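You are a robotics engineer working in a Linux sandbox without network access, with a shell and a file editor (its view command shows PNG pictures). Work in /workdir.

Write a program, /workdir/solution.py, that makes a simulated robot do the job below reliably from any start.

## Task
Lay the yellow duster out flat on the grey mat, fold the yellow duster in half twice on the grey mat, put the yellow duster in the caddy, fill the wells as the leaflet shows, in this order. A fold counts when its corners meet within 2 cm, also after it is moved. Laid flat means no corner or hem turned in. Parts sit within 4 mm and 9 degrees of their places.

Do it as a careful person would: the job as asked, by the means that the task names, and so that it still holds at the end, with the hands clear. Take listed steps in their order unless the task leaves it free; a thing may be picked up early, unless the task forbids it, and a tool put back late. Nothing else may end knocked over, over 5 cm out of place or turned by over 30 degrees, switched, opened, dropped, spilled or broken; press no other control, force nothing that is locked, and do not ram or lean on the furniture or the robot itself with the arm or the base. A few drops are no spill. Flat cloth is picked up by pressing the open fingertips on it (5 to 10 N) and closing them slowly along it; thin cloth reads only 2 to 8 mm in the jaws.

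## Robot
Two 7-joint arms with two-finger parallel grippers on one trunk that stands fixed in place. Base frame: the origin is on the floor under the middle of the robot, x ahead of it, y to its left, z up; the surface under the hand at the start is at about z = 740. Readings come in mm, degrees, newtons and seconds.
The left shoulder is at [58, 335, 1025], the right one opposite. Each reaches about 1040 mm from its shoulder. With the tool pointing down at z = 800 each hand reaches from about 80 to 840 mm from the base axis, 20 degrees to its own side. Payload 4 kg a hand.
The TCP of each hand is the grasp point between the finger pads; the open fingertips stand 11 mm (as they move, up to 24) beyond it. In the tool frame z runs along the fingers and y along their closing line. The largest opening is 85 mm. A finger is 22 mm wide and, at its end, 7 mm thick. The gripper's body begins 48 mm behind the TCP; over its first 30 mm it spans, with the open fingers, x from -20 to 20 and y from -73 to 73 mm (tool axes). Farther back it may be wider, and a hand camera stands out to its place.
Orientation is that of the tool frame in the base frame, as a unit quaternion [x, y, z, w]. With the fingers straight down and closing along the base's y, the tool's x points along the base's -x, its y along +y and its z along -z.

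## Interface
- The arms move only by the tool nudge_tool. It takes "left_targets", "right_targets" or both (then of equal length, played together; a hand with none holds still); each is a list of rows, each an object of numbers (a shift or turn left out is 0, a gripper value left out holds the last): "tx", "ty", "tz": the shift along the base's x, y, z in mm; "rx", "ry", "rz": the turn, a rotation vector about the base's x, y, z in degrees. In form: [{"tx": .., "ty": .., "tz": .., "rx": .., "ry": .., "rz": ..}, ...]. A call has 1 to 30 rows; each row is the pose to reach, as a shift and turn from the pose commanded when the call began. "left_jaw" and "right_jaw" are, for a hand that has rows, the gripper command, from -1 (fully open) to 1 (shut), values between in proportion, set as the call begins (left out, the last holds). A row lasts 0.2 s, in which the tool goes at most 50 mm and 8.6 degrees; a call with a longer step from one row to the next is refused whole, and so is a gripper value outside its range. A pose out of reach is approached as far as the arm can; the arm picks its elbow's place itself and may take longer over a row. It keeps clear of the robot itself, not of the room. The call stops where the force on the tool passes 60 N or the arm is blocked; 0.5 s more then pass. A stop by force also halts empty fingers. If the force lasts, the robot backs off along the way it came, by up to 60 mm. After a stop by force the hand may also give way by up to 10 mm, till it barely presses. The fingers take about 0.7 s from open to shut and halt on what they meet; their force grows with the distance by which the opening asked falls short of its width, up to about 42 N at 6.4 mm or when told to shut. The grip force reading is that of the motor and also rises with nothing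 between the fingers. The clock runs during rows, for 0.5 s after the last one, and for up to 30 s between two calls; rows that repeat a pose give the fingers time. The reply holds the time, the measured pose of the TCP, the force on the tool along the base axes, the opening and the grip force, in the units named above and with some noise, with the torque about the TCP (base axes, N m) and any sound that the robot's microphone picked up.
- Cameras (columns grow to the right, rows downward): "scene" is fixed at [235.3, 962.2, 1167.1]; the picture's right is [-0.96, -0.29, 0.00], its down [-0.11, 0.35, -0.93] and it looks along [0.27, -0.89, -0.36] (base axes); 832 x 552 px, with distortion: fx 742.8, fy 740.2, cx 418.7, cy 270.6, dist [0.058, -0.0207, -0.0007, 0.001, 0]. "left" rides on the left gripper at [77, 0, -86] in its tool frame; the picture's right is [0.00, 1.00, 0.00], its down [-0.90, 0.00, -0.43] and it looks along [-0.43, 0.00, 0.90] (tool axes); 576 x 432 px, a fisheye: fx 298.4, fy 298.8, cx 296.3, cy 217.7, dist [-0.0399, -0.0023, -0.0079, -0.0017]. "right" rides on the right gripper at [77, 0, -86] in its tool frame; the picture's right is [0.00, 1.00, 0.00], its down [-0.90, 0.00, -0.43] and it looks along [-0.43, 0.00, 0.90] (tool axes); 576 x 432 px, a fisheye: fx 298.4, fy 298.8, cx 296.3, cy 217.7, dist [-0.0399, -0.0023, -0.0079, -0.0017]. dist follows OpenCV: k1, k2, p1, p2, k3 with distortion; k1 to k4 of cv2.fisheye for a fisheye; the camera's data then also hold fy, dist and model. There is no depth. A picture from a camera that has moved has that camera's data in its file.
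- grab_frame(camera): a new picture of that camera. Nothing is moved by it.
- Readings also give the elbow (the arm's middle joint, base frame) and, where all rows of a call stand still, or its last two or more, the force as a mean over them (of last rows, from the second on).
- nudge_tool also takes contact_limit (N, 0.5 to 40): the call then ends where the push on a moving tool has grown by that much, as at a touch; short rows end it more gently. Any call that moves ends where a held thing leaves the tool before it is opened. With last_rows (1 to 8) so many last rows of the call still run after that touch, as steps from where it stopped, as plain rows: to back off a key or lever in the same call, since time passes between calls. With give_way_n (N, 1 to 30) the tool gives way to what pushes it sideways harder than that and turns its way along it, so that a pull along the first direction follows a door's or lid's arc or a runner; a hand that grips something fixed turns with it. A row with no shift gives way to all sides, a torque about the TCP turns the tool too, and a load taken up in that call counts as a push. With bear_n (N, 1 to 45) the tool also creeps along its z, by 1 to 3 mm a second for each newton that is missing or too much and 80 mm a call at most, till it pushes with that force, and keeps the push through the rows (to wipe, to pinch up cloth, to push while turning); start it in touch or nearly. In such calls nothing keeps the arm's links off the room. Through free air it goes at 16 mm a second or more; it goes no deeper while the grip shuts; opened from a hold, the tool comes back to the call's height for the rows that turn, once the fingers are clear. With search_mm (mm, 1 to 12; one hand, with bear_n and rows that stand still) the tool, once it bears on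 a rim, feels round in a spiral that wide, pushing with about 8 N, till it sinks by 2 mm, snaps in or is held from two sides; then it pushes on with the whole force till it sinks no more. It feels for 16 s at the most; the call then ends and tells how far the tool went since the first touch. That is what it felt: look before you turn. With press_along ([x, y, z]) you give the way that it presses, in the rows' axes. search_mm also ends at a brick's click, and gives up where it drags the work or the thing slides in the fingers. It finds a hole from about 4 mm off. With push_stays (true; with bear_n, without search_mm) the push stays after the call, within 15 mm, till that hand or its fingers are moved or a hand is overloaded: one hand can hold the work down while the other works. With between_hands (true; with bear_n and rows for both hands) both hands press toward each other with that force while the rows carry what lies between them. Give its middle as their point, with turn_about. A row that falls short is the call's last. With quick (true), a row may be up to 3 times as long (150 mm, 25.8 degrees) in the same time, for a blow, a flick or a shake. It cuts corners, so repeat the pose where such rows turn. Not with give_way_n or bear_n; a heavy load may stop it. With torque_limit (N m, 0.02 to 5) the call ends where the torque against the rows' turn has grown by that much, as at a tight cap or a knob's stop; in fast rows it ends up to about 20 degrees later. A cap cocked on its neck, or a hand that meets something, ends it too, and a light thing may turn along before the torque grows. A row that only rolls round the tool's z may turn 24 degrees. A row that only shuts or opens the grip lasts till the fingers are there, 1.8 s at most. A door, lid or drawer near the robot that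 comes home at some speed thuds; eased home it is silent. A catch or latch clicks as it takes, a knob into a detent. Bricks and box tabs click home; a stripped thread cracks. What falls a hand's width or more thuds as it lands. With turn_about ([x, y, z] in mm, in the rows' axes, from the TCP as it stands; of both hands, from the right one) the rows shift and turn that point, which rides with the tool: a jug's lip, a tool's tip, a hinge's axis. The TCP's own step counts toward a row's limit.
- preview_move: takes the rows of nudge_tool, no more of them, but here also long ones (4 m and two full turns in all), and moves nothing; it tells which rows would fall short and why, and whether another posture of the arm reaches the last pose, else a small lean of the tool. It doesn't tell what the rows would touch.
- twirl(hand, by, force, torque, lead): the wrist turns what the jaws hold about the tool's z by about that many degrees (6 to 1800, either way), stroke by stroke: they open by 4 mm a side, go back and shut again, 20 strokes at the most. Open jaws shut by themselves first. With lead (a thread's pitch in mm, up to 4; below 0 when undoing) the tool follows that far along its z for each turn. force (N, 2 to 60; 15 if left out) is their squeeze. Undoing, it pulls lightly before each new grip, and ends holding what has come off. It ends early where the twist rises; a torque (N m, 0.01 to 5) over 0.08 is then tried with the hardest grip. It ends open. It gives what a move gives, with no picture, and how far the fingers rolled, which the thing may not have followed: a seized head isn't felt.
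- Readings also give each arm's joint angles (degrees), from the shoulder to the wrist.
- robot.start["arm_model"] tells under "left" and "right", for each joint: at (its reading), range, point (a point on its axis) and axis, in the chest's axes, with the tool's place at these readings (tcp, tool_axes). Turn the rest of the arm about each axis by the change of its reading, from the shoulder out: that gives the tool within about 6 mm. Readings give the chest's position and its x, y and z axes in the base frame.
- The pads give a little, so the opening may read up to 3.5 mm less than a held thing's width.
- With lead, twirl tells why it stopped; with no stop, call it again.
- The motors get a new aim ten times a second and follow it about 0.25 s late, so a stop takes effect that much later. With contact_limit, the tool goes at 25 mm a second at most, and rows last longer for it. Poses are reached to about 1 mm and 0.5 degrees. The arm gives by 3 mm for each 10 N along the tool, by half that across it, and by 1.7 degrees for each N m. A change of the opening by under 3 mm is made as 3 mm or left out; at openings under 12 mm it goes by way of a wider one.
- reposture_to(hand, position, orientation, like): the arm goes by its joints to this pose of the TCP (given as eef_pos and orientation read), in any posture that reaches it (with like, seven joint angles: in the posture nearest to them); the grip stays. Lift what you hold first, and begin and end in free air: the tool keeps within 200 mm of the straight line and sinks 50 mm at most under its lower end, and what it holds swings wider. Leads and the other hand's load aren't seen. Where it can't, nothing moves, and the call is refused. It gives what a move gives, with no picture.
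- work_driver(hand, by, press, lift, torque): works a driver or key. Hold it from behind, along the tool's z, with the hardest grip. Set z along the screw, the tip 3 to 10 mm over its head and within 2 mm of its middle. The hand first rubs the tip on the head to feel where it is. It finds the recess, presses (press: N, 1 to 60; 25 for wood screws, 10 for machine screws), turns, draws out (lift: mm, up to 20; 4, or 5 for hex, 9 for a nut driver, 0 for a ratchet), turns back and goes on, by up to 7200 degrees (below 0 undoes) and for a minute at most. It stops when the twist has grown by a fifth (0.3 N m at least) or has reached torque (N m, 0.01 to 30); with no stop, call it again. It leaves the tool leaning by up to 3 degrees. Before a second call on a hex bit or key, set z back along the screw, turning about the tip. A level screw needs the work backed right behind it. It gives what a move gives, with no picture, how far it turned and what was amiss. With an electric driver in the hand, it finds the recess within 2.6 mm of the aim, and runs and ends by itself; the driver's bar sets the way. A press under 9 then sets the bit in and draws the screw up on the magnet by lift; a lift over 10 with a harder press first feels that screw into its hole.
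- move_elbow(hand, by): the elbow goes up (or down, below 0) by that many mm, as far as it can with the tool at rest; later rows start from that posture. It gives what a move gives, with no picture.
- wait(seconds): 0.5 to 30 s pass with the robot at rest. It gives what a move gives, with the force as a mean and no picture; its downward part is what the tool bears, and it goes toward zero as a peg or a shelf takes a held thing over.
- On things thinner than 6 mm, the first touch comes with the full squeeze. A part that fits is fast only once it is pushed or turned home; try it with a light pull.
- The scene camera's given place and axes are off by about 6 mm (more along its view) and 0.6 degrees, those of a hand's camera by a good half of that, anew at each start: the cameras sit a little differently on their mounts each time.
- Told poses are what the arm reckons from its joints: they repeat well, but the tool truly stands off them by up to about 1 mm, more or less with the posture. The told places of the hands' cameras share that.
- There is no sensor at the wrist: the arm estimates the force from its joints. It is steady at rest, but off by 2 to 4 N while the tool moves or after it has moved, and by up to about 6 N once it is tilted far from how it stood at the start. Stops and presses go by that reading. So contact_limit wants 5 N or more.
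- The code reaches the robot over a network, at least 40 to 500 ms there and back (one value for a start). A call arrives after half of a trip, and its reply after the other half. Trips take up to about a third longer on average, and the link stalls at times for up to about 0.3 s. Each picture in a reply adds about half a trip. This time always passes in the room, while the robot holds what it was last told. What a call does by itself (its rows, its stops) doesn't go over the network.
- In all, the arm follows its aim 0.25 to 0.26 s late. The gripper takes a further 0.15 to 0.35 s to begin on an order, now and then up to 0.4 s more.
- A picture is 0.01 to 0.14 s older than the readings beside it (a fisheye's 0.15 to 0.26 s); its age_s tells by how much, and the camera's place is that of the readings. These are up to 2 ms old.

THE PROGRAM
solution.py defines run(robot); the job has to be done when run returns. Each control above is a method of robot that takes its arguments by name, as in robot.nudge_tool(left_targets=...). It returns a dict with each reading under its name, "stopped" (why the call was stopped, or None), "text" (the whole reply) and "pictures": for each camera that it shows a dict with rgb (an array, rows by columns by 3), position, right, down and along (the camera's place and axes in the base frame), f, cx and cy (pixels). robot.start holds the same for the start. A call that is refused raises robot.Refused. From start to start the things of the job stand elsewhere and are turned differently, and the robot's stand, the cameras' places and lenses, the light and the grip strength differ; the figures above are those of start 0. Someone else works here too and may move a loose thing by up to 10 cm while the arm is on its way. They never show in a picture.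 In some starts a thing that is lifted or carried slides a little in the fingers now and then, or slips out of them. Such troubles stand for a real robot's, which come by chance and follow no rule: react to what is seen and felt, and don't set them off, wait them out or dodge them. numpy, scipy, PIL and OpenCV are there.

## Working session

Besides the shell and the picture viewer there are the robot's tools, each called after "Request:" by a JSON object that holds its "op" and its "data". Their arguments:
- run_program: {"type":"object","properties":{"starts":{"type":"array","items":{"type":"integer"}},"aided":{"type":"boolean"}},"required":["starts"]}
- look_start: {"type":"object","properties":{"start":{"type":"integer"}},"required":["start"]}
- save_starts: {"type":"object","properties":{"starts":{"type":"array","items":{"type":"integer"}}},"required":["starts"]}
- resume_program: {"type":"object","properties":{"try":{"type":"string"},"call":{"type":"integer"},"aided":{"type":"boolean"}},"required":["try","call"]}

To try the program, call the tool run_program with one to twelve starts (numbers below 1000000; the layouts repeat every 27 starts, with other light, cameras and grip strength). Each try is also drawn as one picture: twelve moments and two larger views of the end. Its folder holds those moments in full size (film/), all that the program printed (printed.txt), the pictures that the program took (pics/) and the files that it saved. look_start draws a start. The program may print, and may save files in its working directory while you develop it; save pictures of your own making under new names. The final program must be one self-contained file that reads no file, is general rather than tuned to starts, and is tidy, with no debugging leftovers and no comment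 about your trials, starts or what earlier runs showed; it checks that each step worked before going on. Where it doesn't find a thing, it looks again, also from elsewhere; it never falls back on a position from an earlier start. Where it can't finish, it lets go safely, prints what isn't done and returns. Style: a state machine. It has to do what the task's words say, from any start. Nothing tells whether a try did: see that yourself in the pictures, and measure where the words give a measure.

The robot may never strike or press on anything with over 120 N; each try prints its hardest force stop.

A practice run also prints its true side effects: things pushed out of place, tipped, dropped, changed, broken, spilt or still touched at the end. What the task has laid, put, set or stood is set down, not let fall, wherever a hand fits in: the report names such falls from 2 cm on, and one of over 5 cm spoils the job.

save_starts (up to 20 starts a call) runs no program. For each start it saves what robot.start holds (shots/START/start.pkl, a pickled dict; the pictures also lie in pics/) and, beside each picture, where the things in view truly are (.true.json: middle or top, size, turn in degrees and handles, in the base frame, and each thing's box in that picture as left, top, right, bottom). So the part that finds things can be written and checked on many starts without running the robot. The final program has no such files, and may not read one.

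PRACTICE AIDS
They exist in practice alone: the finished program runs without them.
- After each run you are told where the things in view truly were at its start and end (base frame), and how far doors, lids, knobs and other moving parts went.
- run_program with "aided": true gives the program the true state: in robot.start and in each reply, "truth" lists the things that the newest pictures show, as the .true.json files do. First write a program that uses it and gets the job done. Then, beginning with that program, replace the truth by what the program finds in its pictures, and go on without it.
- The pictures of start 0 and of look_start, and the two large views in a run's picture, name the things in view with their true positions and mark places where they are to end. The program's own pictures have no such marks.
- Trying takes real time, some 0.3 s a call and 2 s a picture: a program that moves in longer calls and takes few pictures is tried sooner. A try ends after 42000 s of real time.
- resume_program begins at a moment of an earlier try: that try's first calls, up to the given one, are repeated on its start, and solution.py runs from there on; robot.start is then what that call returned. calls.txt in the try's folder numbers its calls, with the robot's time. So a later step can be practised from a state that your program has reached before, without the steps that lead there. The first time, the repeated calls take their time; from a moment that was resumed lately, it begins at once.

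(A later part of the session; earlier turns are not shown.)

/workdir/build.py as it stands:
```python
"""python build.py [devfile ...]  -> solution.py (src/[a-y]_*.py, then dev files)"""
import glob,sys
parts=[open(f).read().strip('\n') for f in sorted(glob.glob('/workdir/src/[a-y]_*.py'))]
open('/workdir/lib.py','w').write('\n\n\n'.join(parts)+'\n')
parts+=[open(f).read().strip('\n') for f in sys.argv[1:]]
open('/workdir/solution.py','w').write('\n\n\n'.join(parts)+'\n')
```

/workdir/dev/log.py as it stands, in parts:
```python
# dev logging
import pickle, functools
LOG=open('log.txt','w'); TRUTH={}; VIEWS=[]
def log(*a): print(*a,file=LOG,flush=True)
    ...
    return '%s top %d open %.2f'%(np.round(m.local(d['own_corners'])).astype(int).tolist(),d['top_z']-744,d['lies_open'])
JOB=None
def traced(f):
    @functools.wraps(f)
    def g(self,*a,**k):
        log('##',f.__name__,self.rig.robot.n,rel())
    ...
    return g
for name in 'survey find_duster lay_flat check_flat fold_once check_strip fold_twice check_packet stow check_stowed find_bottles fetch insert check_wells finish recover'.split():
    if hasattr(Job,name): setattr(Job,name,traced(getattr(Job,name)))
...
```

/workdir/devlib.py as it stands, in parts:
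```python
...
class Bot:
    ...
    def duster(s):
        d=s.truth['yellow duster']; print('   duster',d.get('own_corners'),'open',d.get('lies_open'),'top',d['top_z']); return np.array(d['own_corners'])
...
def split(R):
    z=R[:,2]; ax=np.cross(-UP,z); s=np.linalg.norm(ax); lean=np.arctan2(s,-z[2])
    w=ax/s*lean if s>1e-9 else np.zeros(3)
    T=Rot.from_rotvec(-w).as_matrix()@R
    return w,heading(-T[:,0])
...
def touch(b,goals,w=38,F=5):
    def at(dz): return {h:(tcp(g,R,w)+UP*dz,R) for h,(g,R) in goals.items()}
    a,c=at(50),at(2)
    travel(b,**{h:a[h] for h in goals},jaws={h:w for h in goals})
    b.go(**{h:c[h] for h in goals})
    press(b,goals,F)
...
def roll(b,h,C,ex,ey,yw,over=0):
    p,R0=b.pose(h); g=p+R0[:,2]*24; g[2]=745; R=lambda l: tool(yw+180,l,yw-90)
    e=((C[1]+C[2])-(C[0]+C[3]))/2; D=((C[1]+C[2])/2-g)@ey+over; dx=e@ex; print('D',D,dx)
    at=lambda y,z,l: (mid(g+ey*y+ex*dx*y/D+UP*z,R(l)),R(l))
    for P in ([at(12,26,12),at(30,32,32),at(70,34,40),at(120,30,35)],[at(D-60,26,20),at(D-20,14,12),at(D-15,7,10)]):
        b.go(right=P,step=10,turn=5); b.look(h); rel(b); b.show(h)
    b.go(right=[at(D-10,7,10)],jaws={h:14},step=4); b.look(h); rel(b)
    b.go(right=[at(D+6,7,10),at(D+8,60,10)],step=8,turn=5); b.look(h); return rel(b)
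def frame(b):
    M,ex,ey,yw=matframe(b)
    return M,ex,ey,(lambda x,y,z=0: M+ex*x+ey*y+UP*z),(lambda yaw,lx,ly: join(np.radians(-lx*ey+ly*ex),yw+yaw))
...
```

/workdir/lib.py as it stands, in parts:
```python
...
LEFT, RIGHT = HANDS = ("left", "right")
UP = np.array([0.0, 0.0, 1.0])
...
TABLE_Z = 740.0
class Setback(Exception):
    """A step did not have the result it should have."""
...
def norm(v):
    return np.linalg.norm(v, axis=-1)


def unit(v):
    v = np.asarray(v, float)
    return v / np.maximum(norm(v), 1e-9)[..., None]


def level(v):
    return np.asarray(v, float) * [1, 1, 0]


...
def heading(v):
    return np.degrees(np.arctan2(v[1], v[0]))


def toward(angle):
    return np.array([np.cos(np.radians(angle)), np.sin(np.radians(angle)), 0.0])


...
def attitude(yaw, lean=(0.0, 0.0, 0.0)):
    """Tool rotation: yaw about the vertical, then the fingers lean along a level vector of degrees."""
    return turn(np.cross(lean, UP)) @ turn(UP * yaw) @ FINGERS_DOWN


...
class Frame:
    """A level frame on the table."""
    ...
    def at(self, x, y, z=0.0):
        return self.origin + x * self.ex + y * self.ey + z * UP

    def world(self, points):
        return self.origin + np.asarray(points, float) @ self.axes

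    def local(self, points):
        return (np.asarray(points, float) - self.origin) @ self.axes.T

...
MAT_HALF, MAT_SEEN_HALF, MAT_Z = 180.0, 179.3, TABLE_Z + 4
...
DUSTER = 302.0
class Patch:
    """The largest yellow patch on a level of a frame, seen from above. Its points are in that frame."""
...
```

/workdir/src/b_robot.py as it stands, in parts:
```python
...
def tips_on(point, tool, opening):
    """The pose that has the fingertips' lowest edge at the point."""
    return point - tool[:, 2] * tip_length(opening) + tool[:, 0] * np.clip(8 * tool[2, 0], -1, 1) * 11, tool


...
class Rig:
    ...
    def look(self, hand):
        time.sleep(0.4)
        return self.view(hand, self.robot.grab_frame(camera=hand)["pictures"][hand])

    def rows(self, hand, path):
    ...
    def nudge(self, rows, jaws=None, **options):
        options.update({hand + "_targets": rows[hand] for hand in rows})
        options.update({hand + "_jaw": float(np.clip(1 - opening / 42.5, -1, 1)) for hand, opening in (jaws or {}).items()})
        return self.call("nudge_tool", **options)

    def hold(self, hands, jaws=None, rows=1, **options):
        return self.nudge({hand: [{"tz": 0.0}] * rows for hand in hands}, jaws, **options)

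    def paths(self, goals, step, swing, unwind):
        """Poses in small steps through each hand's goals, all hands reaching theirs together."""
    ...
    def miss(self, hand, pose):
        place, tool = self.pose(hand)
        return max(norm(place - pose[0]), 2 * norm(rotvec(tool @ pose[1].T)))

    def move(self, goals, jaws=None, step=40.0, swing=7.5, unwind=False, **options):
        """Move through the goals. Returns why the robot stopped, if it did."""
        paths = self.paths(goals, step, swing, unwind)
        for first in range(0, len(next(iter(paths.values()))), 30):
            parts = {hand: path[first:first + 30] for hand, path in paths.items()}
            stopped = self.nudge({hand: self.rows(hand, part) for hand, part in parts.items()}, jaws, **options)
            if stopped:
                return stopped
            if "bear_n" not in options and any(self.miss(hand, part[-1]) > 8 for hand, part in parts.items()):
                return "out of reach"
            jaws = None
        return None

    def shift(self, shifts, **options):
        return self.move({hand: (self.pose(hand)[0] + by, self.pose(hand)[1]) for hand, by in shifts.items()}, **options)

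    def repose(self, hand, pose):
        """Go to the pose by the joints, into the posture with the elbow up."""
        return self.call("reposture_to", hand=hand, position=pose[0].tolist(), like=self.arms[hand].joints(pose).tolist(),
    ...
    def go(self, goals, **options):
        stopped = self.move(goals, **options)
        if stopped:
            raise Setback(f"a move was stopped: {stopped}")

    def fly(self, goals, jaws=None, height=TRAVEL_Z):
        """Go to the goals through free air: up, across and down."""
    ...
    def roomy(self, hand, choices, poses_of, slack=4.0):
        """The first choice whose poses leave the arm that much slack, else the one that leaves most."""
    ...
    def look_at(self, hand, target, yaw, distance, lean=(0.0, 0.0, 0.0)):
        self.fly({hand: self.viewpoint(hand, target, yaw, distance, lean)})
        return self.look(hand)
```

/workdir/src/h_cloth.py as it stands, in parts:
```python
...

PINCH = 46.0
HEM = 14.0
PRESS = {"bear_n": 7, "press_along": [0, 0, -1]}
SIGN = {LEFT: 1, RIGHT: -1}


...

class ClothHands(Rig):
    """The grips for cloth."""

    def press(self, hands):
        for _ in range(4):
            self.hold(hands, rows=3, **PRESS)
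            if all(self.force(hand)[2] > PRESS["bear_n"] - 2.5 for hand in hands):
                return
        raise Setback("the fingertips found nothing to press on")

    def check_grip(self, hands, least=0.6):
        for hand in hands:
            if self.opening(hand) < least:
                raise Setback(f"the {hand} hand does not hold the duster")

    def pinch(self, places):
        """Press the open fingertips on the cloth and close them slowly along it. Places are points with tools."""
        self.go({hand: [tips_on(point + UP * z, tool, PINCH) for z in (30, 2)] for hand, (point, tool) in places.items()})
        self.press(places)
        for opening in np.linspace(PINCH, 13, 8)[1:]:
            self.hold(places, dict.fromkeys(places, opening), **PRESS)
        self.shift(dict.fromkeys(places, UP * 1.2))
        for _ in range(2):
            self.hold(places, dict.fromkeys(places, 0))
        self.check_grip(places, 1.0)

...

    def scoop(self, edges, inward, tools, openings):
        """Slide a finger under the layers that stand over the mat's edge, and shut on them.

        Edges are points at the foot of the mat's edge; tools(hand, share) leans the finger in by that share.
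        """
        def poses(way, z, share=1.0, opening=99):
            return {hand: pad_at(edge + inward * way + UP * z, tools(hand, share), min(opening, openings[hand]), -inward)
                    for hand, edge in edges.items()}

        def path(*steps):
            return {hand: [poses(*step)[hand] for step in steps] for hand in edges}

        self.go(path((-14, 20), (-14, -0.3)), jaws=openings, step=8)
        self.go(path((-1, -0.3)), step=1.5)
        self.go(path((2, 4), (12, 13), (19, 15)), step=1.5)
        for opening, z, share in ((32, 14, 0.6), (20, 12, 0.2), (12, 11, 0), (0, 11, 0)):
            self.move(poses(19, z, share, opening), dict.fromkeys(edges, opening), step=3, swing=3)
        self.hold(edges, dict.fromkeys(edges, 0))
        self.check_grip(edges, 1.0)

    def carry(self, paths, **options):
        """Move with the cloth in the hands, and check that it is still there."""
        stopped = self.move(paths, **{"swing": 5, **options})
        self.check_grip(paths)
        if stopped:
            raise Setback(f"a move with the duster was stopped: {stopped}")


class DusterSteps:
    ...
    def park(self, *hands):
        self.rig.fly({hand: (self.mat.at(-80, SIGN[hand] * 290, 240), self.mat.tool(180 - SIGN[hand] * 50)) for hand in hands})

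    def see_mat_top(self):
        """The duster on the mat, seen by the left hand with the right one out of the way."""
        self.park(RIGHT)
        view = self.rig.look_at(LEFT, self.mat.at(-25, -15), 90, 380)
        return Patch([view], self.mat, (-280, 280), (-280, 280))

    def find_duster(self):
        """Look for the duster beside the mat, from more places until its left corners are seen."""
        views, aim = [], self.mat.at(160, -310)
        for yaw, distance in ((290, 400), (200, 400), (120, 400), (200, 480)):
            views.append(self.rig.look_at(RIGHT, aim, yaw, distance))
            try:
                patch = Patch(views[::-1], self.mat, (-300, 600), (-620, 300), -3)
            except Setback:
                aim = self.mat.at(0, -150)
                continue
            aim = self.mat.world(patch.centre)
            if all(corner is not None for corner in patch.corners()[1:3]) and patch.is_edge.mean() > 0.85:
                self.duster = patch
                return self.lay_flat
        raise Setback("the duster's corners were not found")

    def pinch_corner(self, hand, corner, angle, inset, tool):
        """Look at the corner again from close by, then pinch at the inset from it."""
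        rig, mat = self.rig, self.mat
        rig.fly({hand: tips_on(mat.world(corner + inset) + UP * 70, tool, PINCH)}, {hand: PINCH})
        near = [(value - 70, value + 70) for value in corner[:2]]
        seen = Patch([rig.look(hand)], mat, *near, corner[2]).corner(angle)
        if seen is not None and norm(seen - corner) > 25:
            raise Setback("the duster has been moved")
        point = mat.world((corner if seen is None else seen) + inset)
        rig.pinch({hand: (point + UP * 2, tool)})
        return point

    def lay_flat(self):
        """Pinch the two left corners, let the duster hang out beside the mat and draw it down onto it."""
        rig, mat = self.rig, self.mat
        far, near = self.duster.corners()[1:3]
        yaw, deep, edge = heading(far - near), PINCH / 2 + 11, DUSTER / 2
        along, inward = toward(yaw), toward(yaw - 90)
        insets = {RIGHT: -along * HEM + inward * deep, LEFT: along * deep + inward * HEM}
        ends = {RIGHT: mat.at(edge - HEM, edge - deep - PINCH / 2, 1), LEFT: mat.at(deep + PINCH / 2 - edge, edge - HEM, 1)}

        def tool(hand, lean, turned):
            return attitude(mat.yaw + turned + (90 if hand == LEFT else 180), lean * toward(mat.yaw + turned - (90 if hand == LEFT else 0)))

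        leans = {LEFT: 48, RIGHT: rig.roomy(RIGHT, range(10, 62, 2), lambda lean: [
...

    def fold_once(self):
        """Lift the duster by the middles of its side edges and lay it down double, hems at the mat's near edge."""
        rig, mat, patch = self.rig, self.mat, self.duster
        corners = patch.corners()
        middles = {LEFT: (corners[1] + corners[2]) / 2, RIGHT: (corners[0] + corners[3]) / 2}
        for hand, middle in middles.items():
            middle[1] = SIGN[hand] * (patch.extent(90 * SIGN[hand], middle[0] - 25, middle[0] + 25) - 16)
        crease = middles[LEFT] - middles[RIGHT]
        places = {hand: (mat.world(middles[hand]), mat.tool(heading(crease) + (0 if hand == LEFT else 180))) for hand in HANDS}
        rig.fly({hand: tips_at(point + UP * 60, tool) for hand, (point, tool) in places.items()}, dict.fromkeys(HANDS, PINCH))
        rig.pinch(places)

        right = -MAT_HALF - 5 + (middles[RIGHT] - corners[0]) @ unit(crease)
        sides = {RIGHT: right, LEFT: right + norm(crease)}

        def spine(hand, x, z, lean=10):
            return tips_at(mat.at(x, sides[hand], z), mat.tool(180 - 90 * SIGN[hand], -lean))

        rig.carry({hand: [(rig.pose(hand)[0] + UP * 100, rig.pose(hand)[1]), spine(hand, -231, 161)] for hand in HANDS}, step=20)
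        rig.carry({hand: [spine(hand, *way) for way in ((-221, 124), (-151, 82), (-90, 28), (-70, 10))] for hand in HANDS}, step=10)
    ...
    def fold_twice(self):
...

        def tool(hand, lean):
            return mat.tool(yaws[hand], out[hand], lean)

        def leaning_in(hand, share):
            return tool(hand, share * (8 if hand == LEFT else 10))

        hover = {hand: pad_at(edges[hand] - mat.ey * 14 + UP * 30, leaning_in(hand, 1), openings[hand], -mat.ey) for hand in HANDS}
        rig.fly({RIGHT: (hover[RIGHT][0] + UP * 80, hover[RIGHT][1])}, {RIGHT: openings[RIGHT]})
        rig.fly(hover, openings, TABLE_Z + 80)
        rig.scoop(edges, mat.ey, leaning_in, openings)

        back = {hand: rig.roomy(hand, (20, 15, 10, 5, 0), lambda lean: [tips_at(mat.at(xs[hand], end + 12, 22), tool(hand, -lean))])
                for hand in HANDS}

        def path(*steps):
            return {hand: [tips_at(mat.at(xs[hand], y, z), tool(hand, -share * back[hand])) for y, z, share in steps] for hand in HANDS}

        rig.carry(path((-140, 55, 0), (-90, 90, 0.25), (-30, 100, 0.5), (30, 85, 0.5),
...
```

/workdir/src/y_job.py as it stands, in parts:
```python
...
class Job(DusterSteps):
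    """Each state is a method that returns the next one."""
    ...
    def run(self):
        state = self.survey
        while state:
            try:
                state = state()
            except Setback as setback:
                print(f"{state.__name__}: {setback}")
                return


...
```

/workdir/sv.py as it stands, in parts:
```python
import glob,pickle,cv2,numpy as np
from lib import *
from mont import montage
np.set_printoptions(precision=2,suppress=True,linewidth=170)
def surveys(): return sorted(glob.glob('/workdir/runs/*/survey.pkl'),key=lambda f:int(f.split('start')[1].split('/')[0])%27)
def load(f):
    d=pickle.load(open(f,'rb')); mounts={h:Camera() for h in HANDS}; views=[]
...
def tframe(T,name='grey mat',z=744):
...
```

```bash
cd /workdir; grep -h "blocked" runs/068_start73/log.txt | sed -E 's/.*stopped/stopped/' | cut -c1-200
python - <<'E'
import re
p='src/b_robot.py'; s=open(p).read()
s=s.replace('''            if "bear_n" not in options and any(self.miss(hand, part[-1]) > 8 for hand, part in parts.items()):
                return "out of reach"
            jaws = None
        return None
''','''            jaws = None
            if "bear_n" not in options and any(self.miss(hand, part[-1]) > 4 for hand, part in parts.items()):
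                rest = self.paths({hand: part[-1] for hand, part in parts.items()}, step, swing, False)
                stopped = self.nudge({hand: self.rows(hand, path[:30]) for hand, path in rest.items()}, **options)
                if stopped or any(self.miss(hand, part[-1]) > 8 for hand, part in parts.items()):
                    return stopped or "out of reach"
        return None
''')
open(p,'w').write(s)

p='src/h_cloth.py'; s=open(p).read()
a=s.index('    def pinch(self, places)'); b=s.index('    def scoop(')
s=s[:a]+'''    def touch(self, places, opening):
        """Bring the fingertips down on the places, which are points with tools, and press."""
        self.go({hand: [tips_on(point + UP * z, tool, opening) for z in (30, 2)] for hand, (point, tool) in places.items()})
        self.press(places)

    def ease(self, hands):
        """Rise until the fingertips are just clear."""
        heights = {hand: self.pose(hand)[0][2] + 1.2 for hand in hands}
        for _ in range(6):
            pressing = [hand for hand in hands if self.pose(hand)[0][2] < heights[hand]]
            if pressing:
                self.nudge({hand: [{"tz": 2.0}] for hand in pressing})

    def pinch(self, places, opening, steps):
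        """Press the open fingertips on the cloth and close them slowly along it."""
        self.touch(places, opening)
        for gap in np.linspace(opening, 13, steps + 1)[1:]:
            self.hold(places, dict.fromkeys(places, gap), **PRESS)
        self.hold(places, dict.fromkeys(places, 0), rows=2, **PRESS)
        self.ease(places)
        self.hold(places, rows=2)
        self.check_grip(places, 1.0)

    def wipe(self, shifts, jaws=None):
        """Slide the fingertips along the cloth, pressing on it."""
        count = int(max(norm(by) for by in shifts.values()) / 8) + 1
        shares = np.minimum(np.arange(1, count + 2) / count, 1)[:30]
        self.nudge({hand: [{"tx": by[0] * k, "ty": by[1] * k} for k in shares] for hand, by in shifts.items()}, jaws, **PRESS)

    def tug(self, hand, point, by, yaw):
        """Drag the top layer at the point with the shut fingertips."""
        outward = unit(level(point - self.arms[hand].shoulder))
        tool = self.roomy(hand, [attitude(yaw, lean * outward) for lean in range(0, 46, 5)],
                          lambda tool: [tips_on(place + UP * 60, tool, 0) for place in (point, point + by)], 8)
        self.fly({hand: tips_on(point + UP * 40, tool, 0)}, {hand: 0}, TABLE_Z + 90)
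        self.touch({hand: (point, tool)}, 0)
        self.wipe({hand: by})
        self.shift({hand: UP * 40})

'''+s[b:]
a=s.index('    def find_duster('); b=s.index('    def fold_once(')
s=s[:a]+'''    def find_duster(self):
        """Look for the duster beside the mat, from more places until its left corners are seen."""
        views, aim = [], self.mat.at(160, -310)
        for yaw, distance in ((290, 400), (200, 400), (120, 400), (200, 480)):
            views.append(self.rig.look_at(RIGHT, aim, yaw, distance))
            try:
                patch = Patch(views[::-1], self.mat, (-300, 600), (-620, 300), -3)
            except Setback:
                aim = self.mat.at(0, -150)
                continue
            aim = self.mat.world(patch.centre)
            if all(corner is not None for corner in patch.corners()[1:3]) and patch.is_edge.mean() > 0.85:
                self.duster = patch
                return self.clear_corners
        raise Setback("the duster's corners were not found")

    def left_edge(self):
        """The duster's left corners by the hand that takes them, and that edge's frame."""
        far, near = self.duster.corners()[1:3]
        return {RIGHT: far, LEFT: near}, Frame([0, 0, 0], heading(far - near))

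    def clear_corners(self):
        """Tug a corner aside if it is too far away, or if its pinch would lie across the mat's rim."""
        corners, edge = self.left_edge()
        excess = norm(level(self.mat.world(corners[RIGHT]) - self.rig.arms[RIGHT].shoulder)) - 950
        for hand, corner in corners.items():
            spread = [(x, 0) for x in (-1, 0, 1)] if hand == LEFT else [(x, y) for x in (0, -0.7) for y in (-1, 0, 1)]
            site = np.array([corner + edge.world(GRIPS[hand]) + edge.at(x, y) * (GATHER / 2 + 7) for x, y in spread])
            point = corner + edge.at(SIGN[hand] * 14, -14)
            by = way_off_rim(site, point, -edge.ex * (excess + 30) if excess > 0 and hand == LEFT else np.zeros(3))
            if norm(by) > 0:
                self.rig.tug(RIGHT, self.mat.world(point + UP * 3), by @ self.mat.axes, 240)
                return self.find_duster
        return self.lay_flat

    def pinch_corner(self, hand, corner, edge, tool):
        """Look at the corner again from close by, then pinch it."""
        rig, mat = self.rig, self.mat
        rig.fly({hand: tips_on(mat.world(corner + edge.world(GRIPS[hand])) + UP * 60, tool, GATHER)}, {hand: GATHER}, TABLE_Z + 90)
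        near = [(value - 70, value + 70) for value in corner[:2]]
        seen = Patch([rig.look(hand)], mat, *near, corner[2]).corner(edge.yaw + 90 + 45 * SIGN[hand])
        if seen is None or norm(seen - corner) > 35:
            raise Setback("the duster's corner is not where it was")
        point = mat.world(seen + edge.world(GRIPS[hand]))
        rig.pinch({hand: (point + UP * 2, tool)}, GATHER, STEPS)
        return point

    def lay_flat(self):
        """Pinch the two left corners, let the duster hang out beside the mat and draw it down onto it."""
        rig, mat = self.rig, self.mat
        corners, edge = self.left_edge()

        def pose(hand, point, turned, least):
            way = toward(mat.yaw + turned - (90 if hand == LEFT else 0))
            poses = [tips_on(point, attitude(heading(way) + 180, lean * way), 0) for lean in range(least, 62, 2)]
            return rig.roomy(hand, poses, lambda pose: [pose], 8)

        above = {hand: pose(hand, mat.world(corners[hand]) + UP * 70, edge.yaw, LEAN[hand]) for hand in HANDS}
        rig.fly({RIGHT: pose(RIGHT, mat.world(corners[RIGHT]) + UP * 170, edge.yaw, LEAN[RIGHT])})
        grips = {LEFT: self.pinch_corner(LEFT, corners[LEFT], edge, above[LEFT][1])}
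        grips[RIGHT] = self.pinch_corner(RIGHT, corners[RIGHT] - edge.ex * GATHER / 3, edge, above[RIGHT][1])

        ends = {RIGHT: mat.world(GRIPS[RIGHT] + [DUSTER / 2, (DUSTER - GATHER) / 2, 1])}
        ends[LEFT] = mat.world(GRIPS[LEFT] + [(GATHER - DUSTER) / 2, DUSTER / 2, 1])
        hung = {LEFT: ends[LEFT] - mat.ey * 312 + UP * 292, RIGHT: ends[RIGHT] - mat.ey * 277 + UP * 262}
        rig.carry({hand: [pose(hand, grips[hand] + (hung[hand] - grips[hand]) * [t, t, t ** 0.7], edge.yaw * (1 - t), LEAN[hand])
                          for t in np.linspace(0, 1, 9)[1:]] for hand in HANDS}, step=25)
        self.peek()
        rig.carry({hand: [pose(hand, point, 0, LEAN[hand]) for point in (
            hung[hand] + mat.ey * 20 - UP * 30, ends[hand] - mat.ey * 45 + UP * 30, ends[hand] - mat.ey * 8 + UP * 2)]
            for hand in HANDS}, step=20)
        self.peek()
        rig.press(HANDS)
        rig.wipe({LEFT: -mat.ex * GATHER / 2, RIGHT: mat.ey * GATHER / 2}, dict.fromkeys(HANDS, GATHER + 2))
        rig.wipe(dict.fromkeys(HANDS, mat.ey * 8))
        rig.shift(dict.fromkeys(HANDS, UP * 50))
        return self.check_flat

    def peek(self):
        pass

    def check_flat(self):
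        """Until the duster lies square and flat, tug the corner that is farthest from its place."""
        self.duster = patch = self.see_mat_top()
        corners = patch.corners(0)
        if any(corner is None for corner in corners):
            raise Setback("a corner of the duster is hidden")
        sides = norm(np.roll(corners, 1, 0) - corners)
        if min(sides) > DUSTER - 9 and patch.area > 0.955 * DUSTER ** 2 and np.abs(corners).max() < MAT_HALF - 5:
            return self.fold_once
        ways = np.array([toward(angle) for angle in (-45, 45, 135, 225)])
        gaps = level(ways * DUSTER / np.sqrt(2) - corners)
        worst = norm(gaps).argmax()
        hand = RIGHT if worst < 2 else LEFT
        if hand == RIGHT:
            self.park(LEFT)
        self.rig.tug(hand, self.mat.world(corners[worst] - ways[worst] * 17), (gaps[worst] + 3 * ways[worst]) @ self.mat.axes,
                     180 - 60 * SIGN[hand])
        return self.check_flat

'''+s[b:]
s=s.replace('''PINCH = 46.0
HEM = 14.0
''','''PINCH = 46.0
GATHER, STEPS = 38.0, 0
GRIPS = {LEFT: np.array([30.0, -10, 0]), RIGHT: np.array([-20.0, -30, 0])}
LEAN = {LEFT: 42, RIGHT: 10}
''')
s=s.replace('''class ClothHands(Rig):''','''def way_off_rim(site, point, wanted):
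    """The tug at the point, nearest to the wanted one, that leaves the site all on the mat or all off it."""
    def beyond(points):
        over = np.abs(points[..., :2]) - MAT_HALF
        return np.where(over.max(-1) > 0, norm(np.maximum(over, 0)), over.max(-1))

    for size, angle in itertools.product(range(0, 61, 6), range(0, 360, 30)):
        by, margin = wanted + size * toward(angle), 5 if size else 0
        track = beyond(point + np.linspace(0, 1, 20)[:, None] * by)
        climbs = ((track[1:] < 14) & (track[1:] < track[:-1] - 0.01) & (track[:-1] > 0)).any()
        if not climbs and (beyond(site + by).min() > 9 + margin or beyond(site + by).max() < -5 - margin):
            return by
    return wanted


class ClothHands(Rig):''')
s=s.replace("rig.pinch(places)\n","rig.pinch(places, PINCH, 7)\n")
s=s.replace('''        rig.fly({RIGHT: (hover[RIGHT][0] + UP * 80, hover[RIGHT][1])}, {RIGHT: openings[RIGHT]})
        rig.fly(hover, openings, TABLE_Z + 80)
''','''        rig.fly({LEFT: hover[LEFT]}, {LEFT: openings[LEFT]})
        rig.fly({RIGHT: (hover[RIGHT][0] + mat.at(70, -70) - mat.origin, hover[RIGHT][1])}, {RIGHT: openings[RIGHT]})
        rig.go({RIGHT: hover[RIGHT]}, step=20)
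''')
open(p,'w').write(s)

p='src/y_job.py'; s=open(p).read()
s=s.replace('''        while state:
            try:
''','''        for _ in range(16):
            if not state:
                return
            try:
''')
open(p,'w').write(s)
p='dev/log.py'; s=open(p).read()
s=s.replace("'survey find_duster lay_flat","'survey find_duster clear_corners lay_flat")
s=s.replace("import pickle, functools","import pickle, functools, os")
s=s.replace("JOB=None\n","JOB=None\nlog(os.getcwd())\nJob.peek=lambda self: self.rig.robot.grab_frame(camera='left')\n",1)
open(p,'w').write(s)
E
cat > dev/flat.py <<'E'
Job.fold_once=lambda self: None
E
python build.py dev/log.py dev/flat.py; cat > /tmp/c.py <<'E'
from sv import *
for f in surveys():
    d=pickle.load(open(f,'rb')); T=d['truth']; s=int(f.split('start')[1].split('/')[0])
    m=tframe(T); C=m.local(T['yellow duster']['own_corners'])
    corners={RIGHT:C[1],LEFT:C[2]}; edge=Frame([0,0,0],heading(C[1]-C[2])); out=[]
    for hand, corner in corners.items():
            spread = [(x, 0) for x in (-1, 0, 1)] if hand == LEFT else [(x, y) for x in (0, -0.7) for y in (-1, 0, 1)]
            site = np.array([corner + edge.world(GRIPS[hand]) + edge.at(x, y) * (GATHER / 2 + 7) for x, y in spread])
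            point = corner + edge.at(SIGN[hand] * 14, -14)
            out.append(way_off_rim(site, point, np.zeros(3))[:2].round())
    if np.abs(out).sum(): print(s%27,*out)
E
python - <<'E'
exec(open('/tmp/c.py').read())
E
```

```text
stopped in row 13 (left hand): the arm was blocked (hand on the other arm); the commanded pose is now the measured one 
0 [0. 0.] [ -0. -18.]
2 [-21.  12.] [0. 0.]
7 [0. 0.] [ -6. -10.]
10 [12.  0.] [0. 0.]
15 [-18.   0.] [0. 0.]
24 [ 0. 30.] [0. 0.]
25 [30.  0.] [0. 0.]
```

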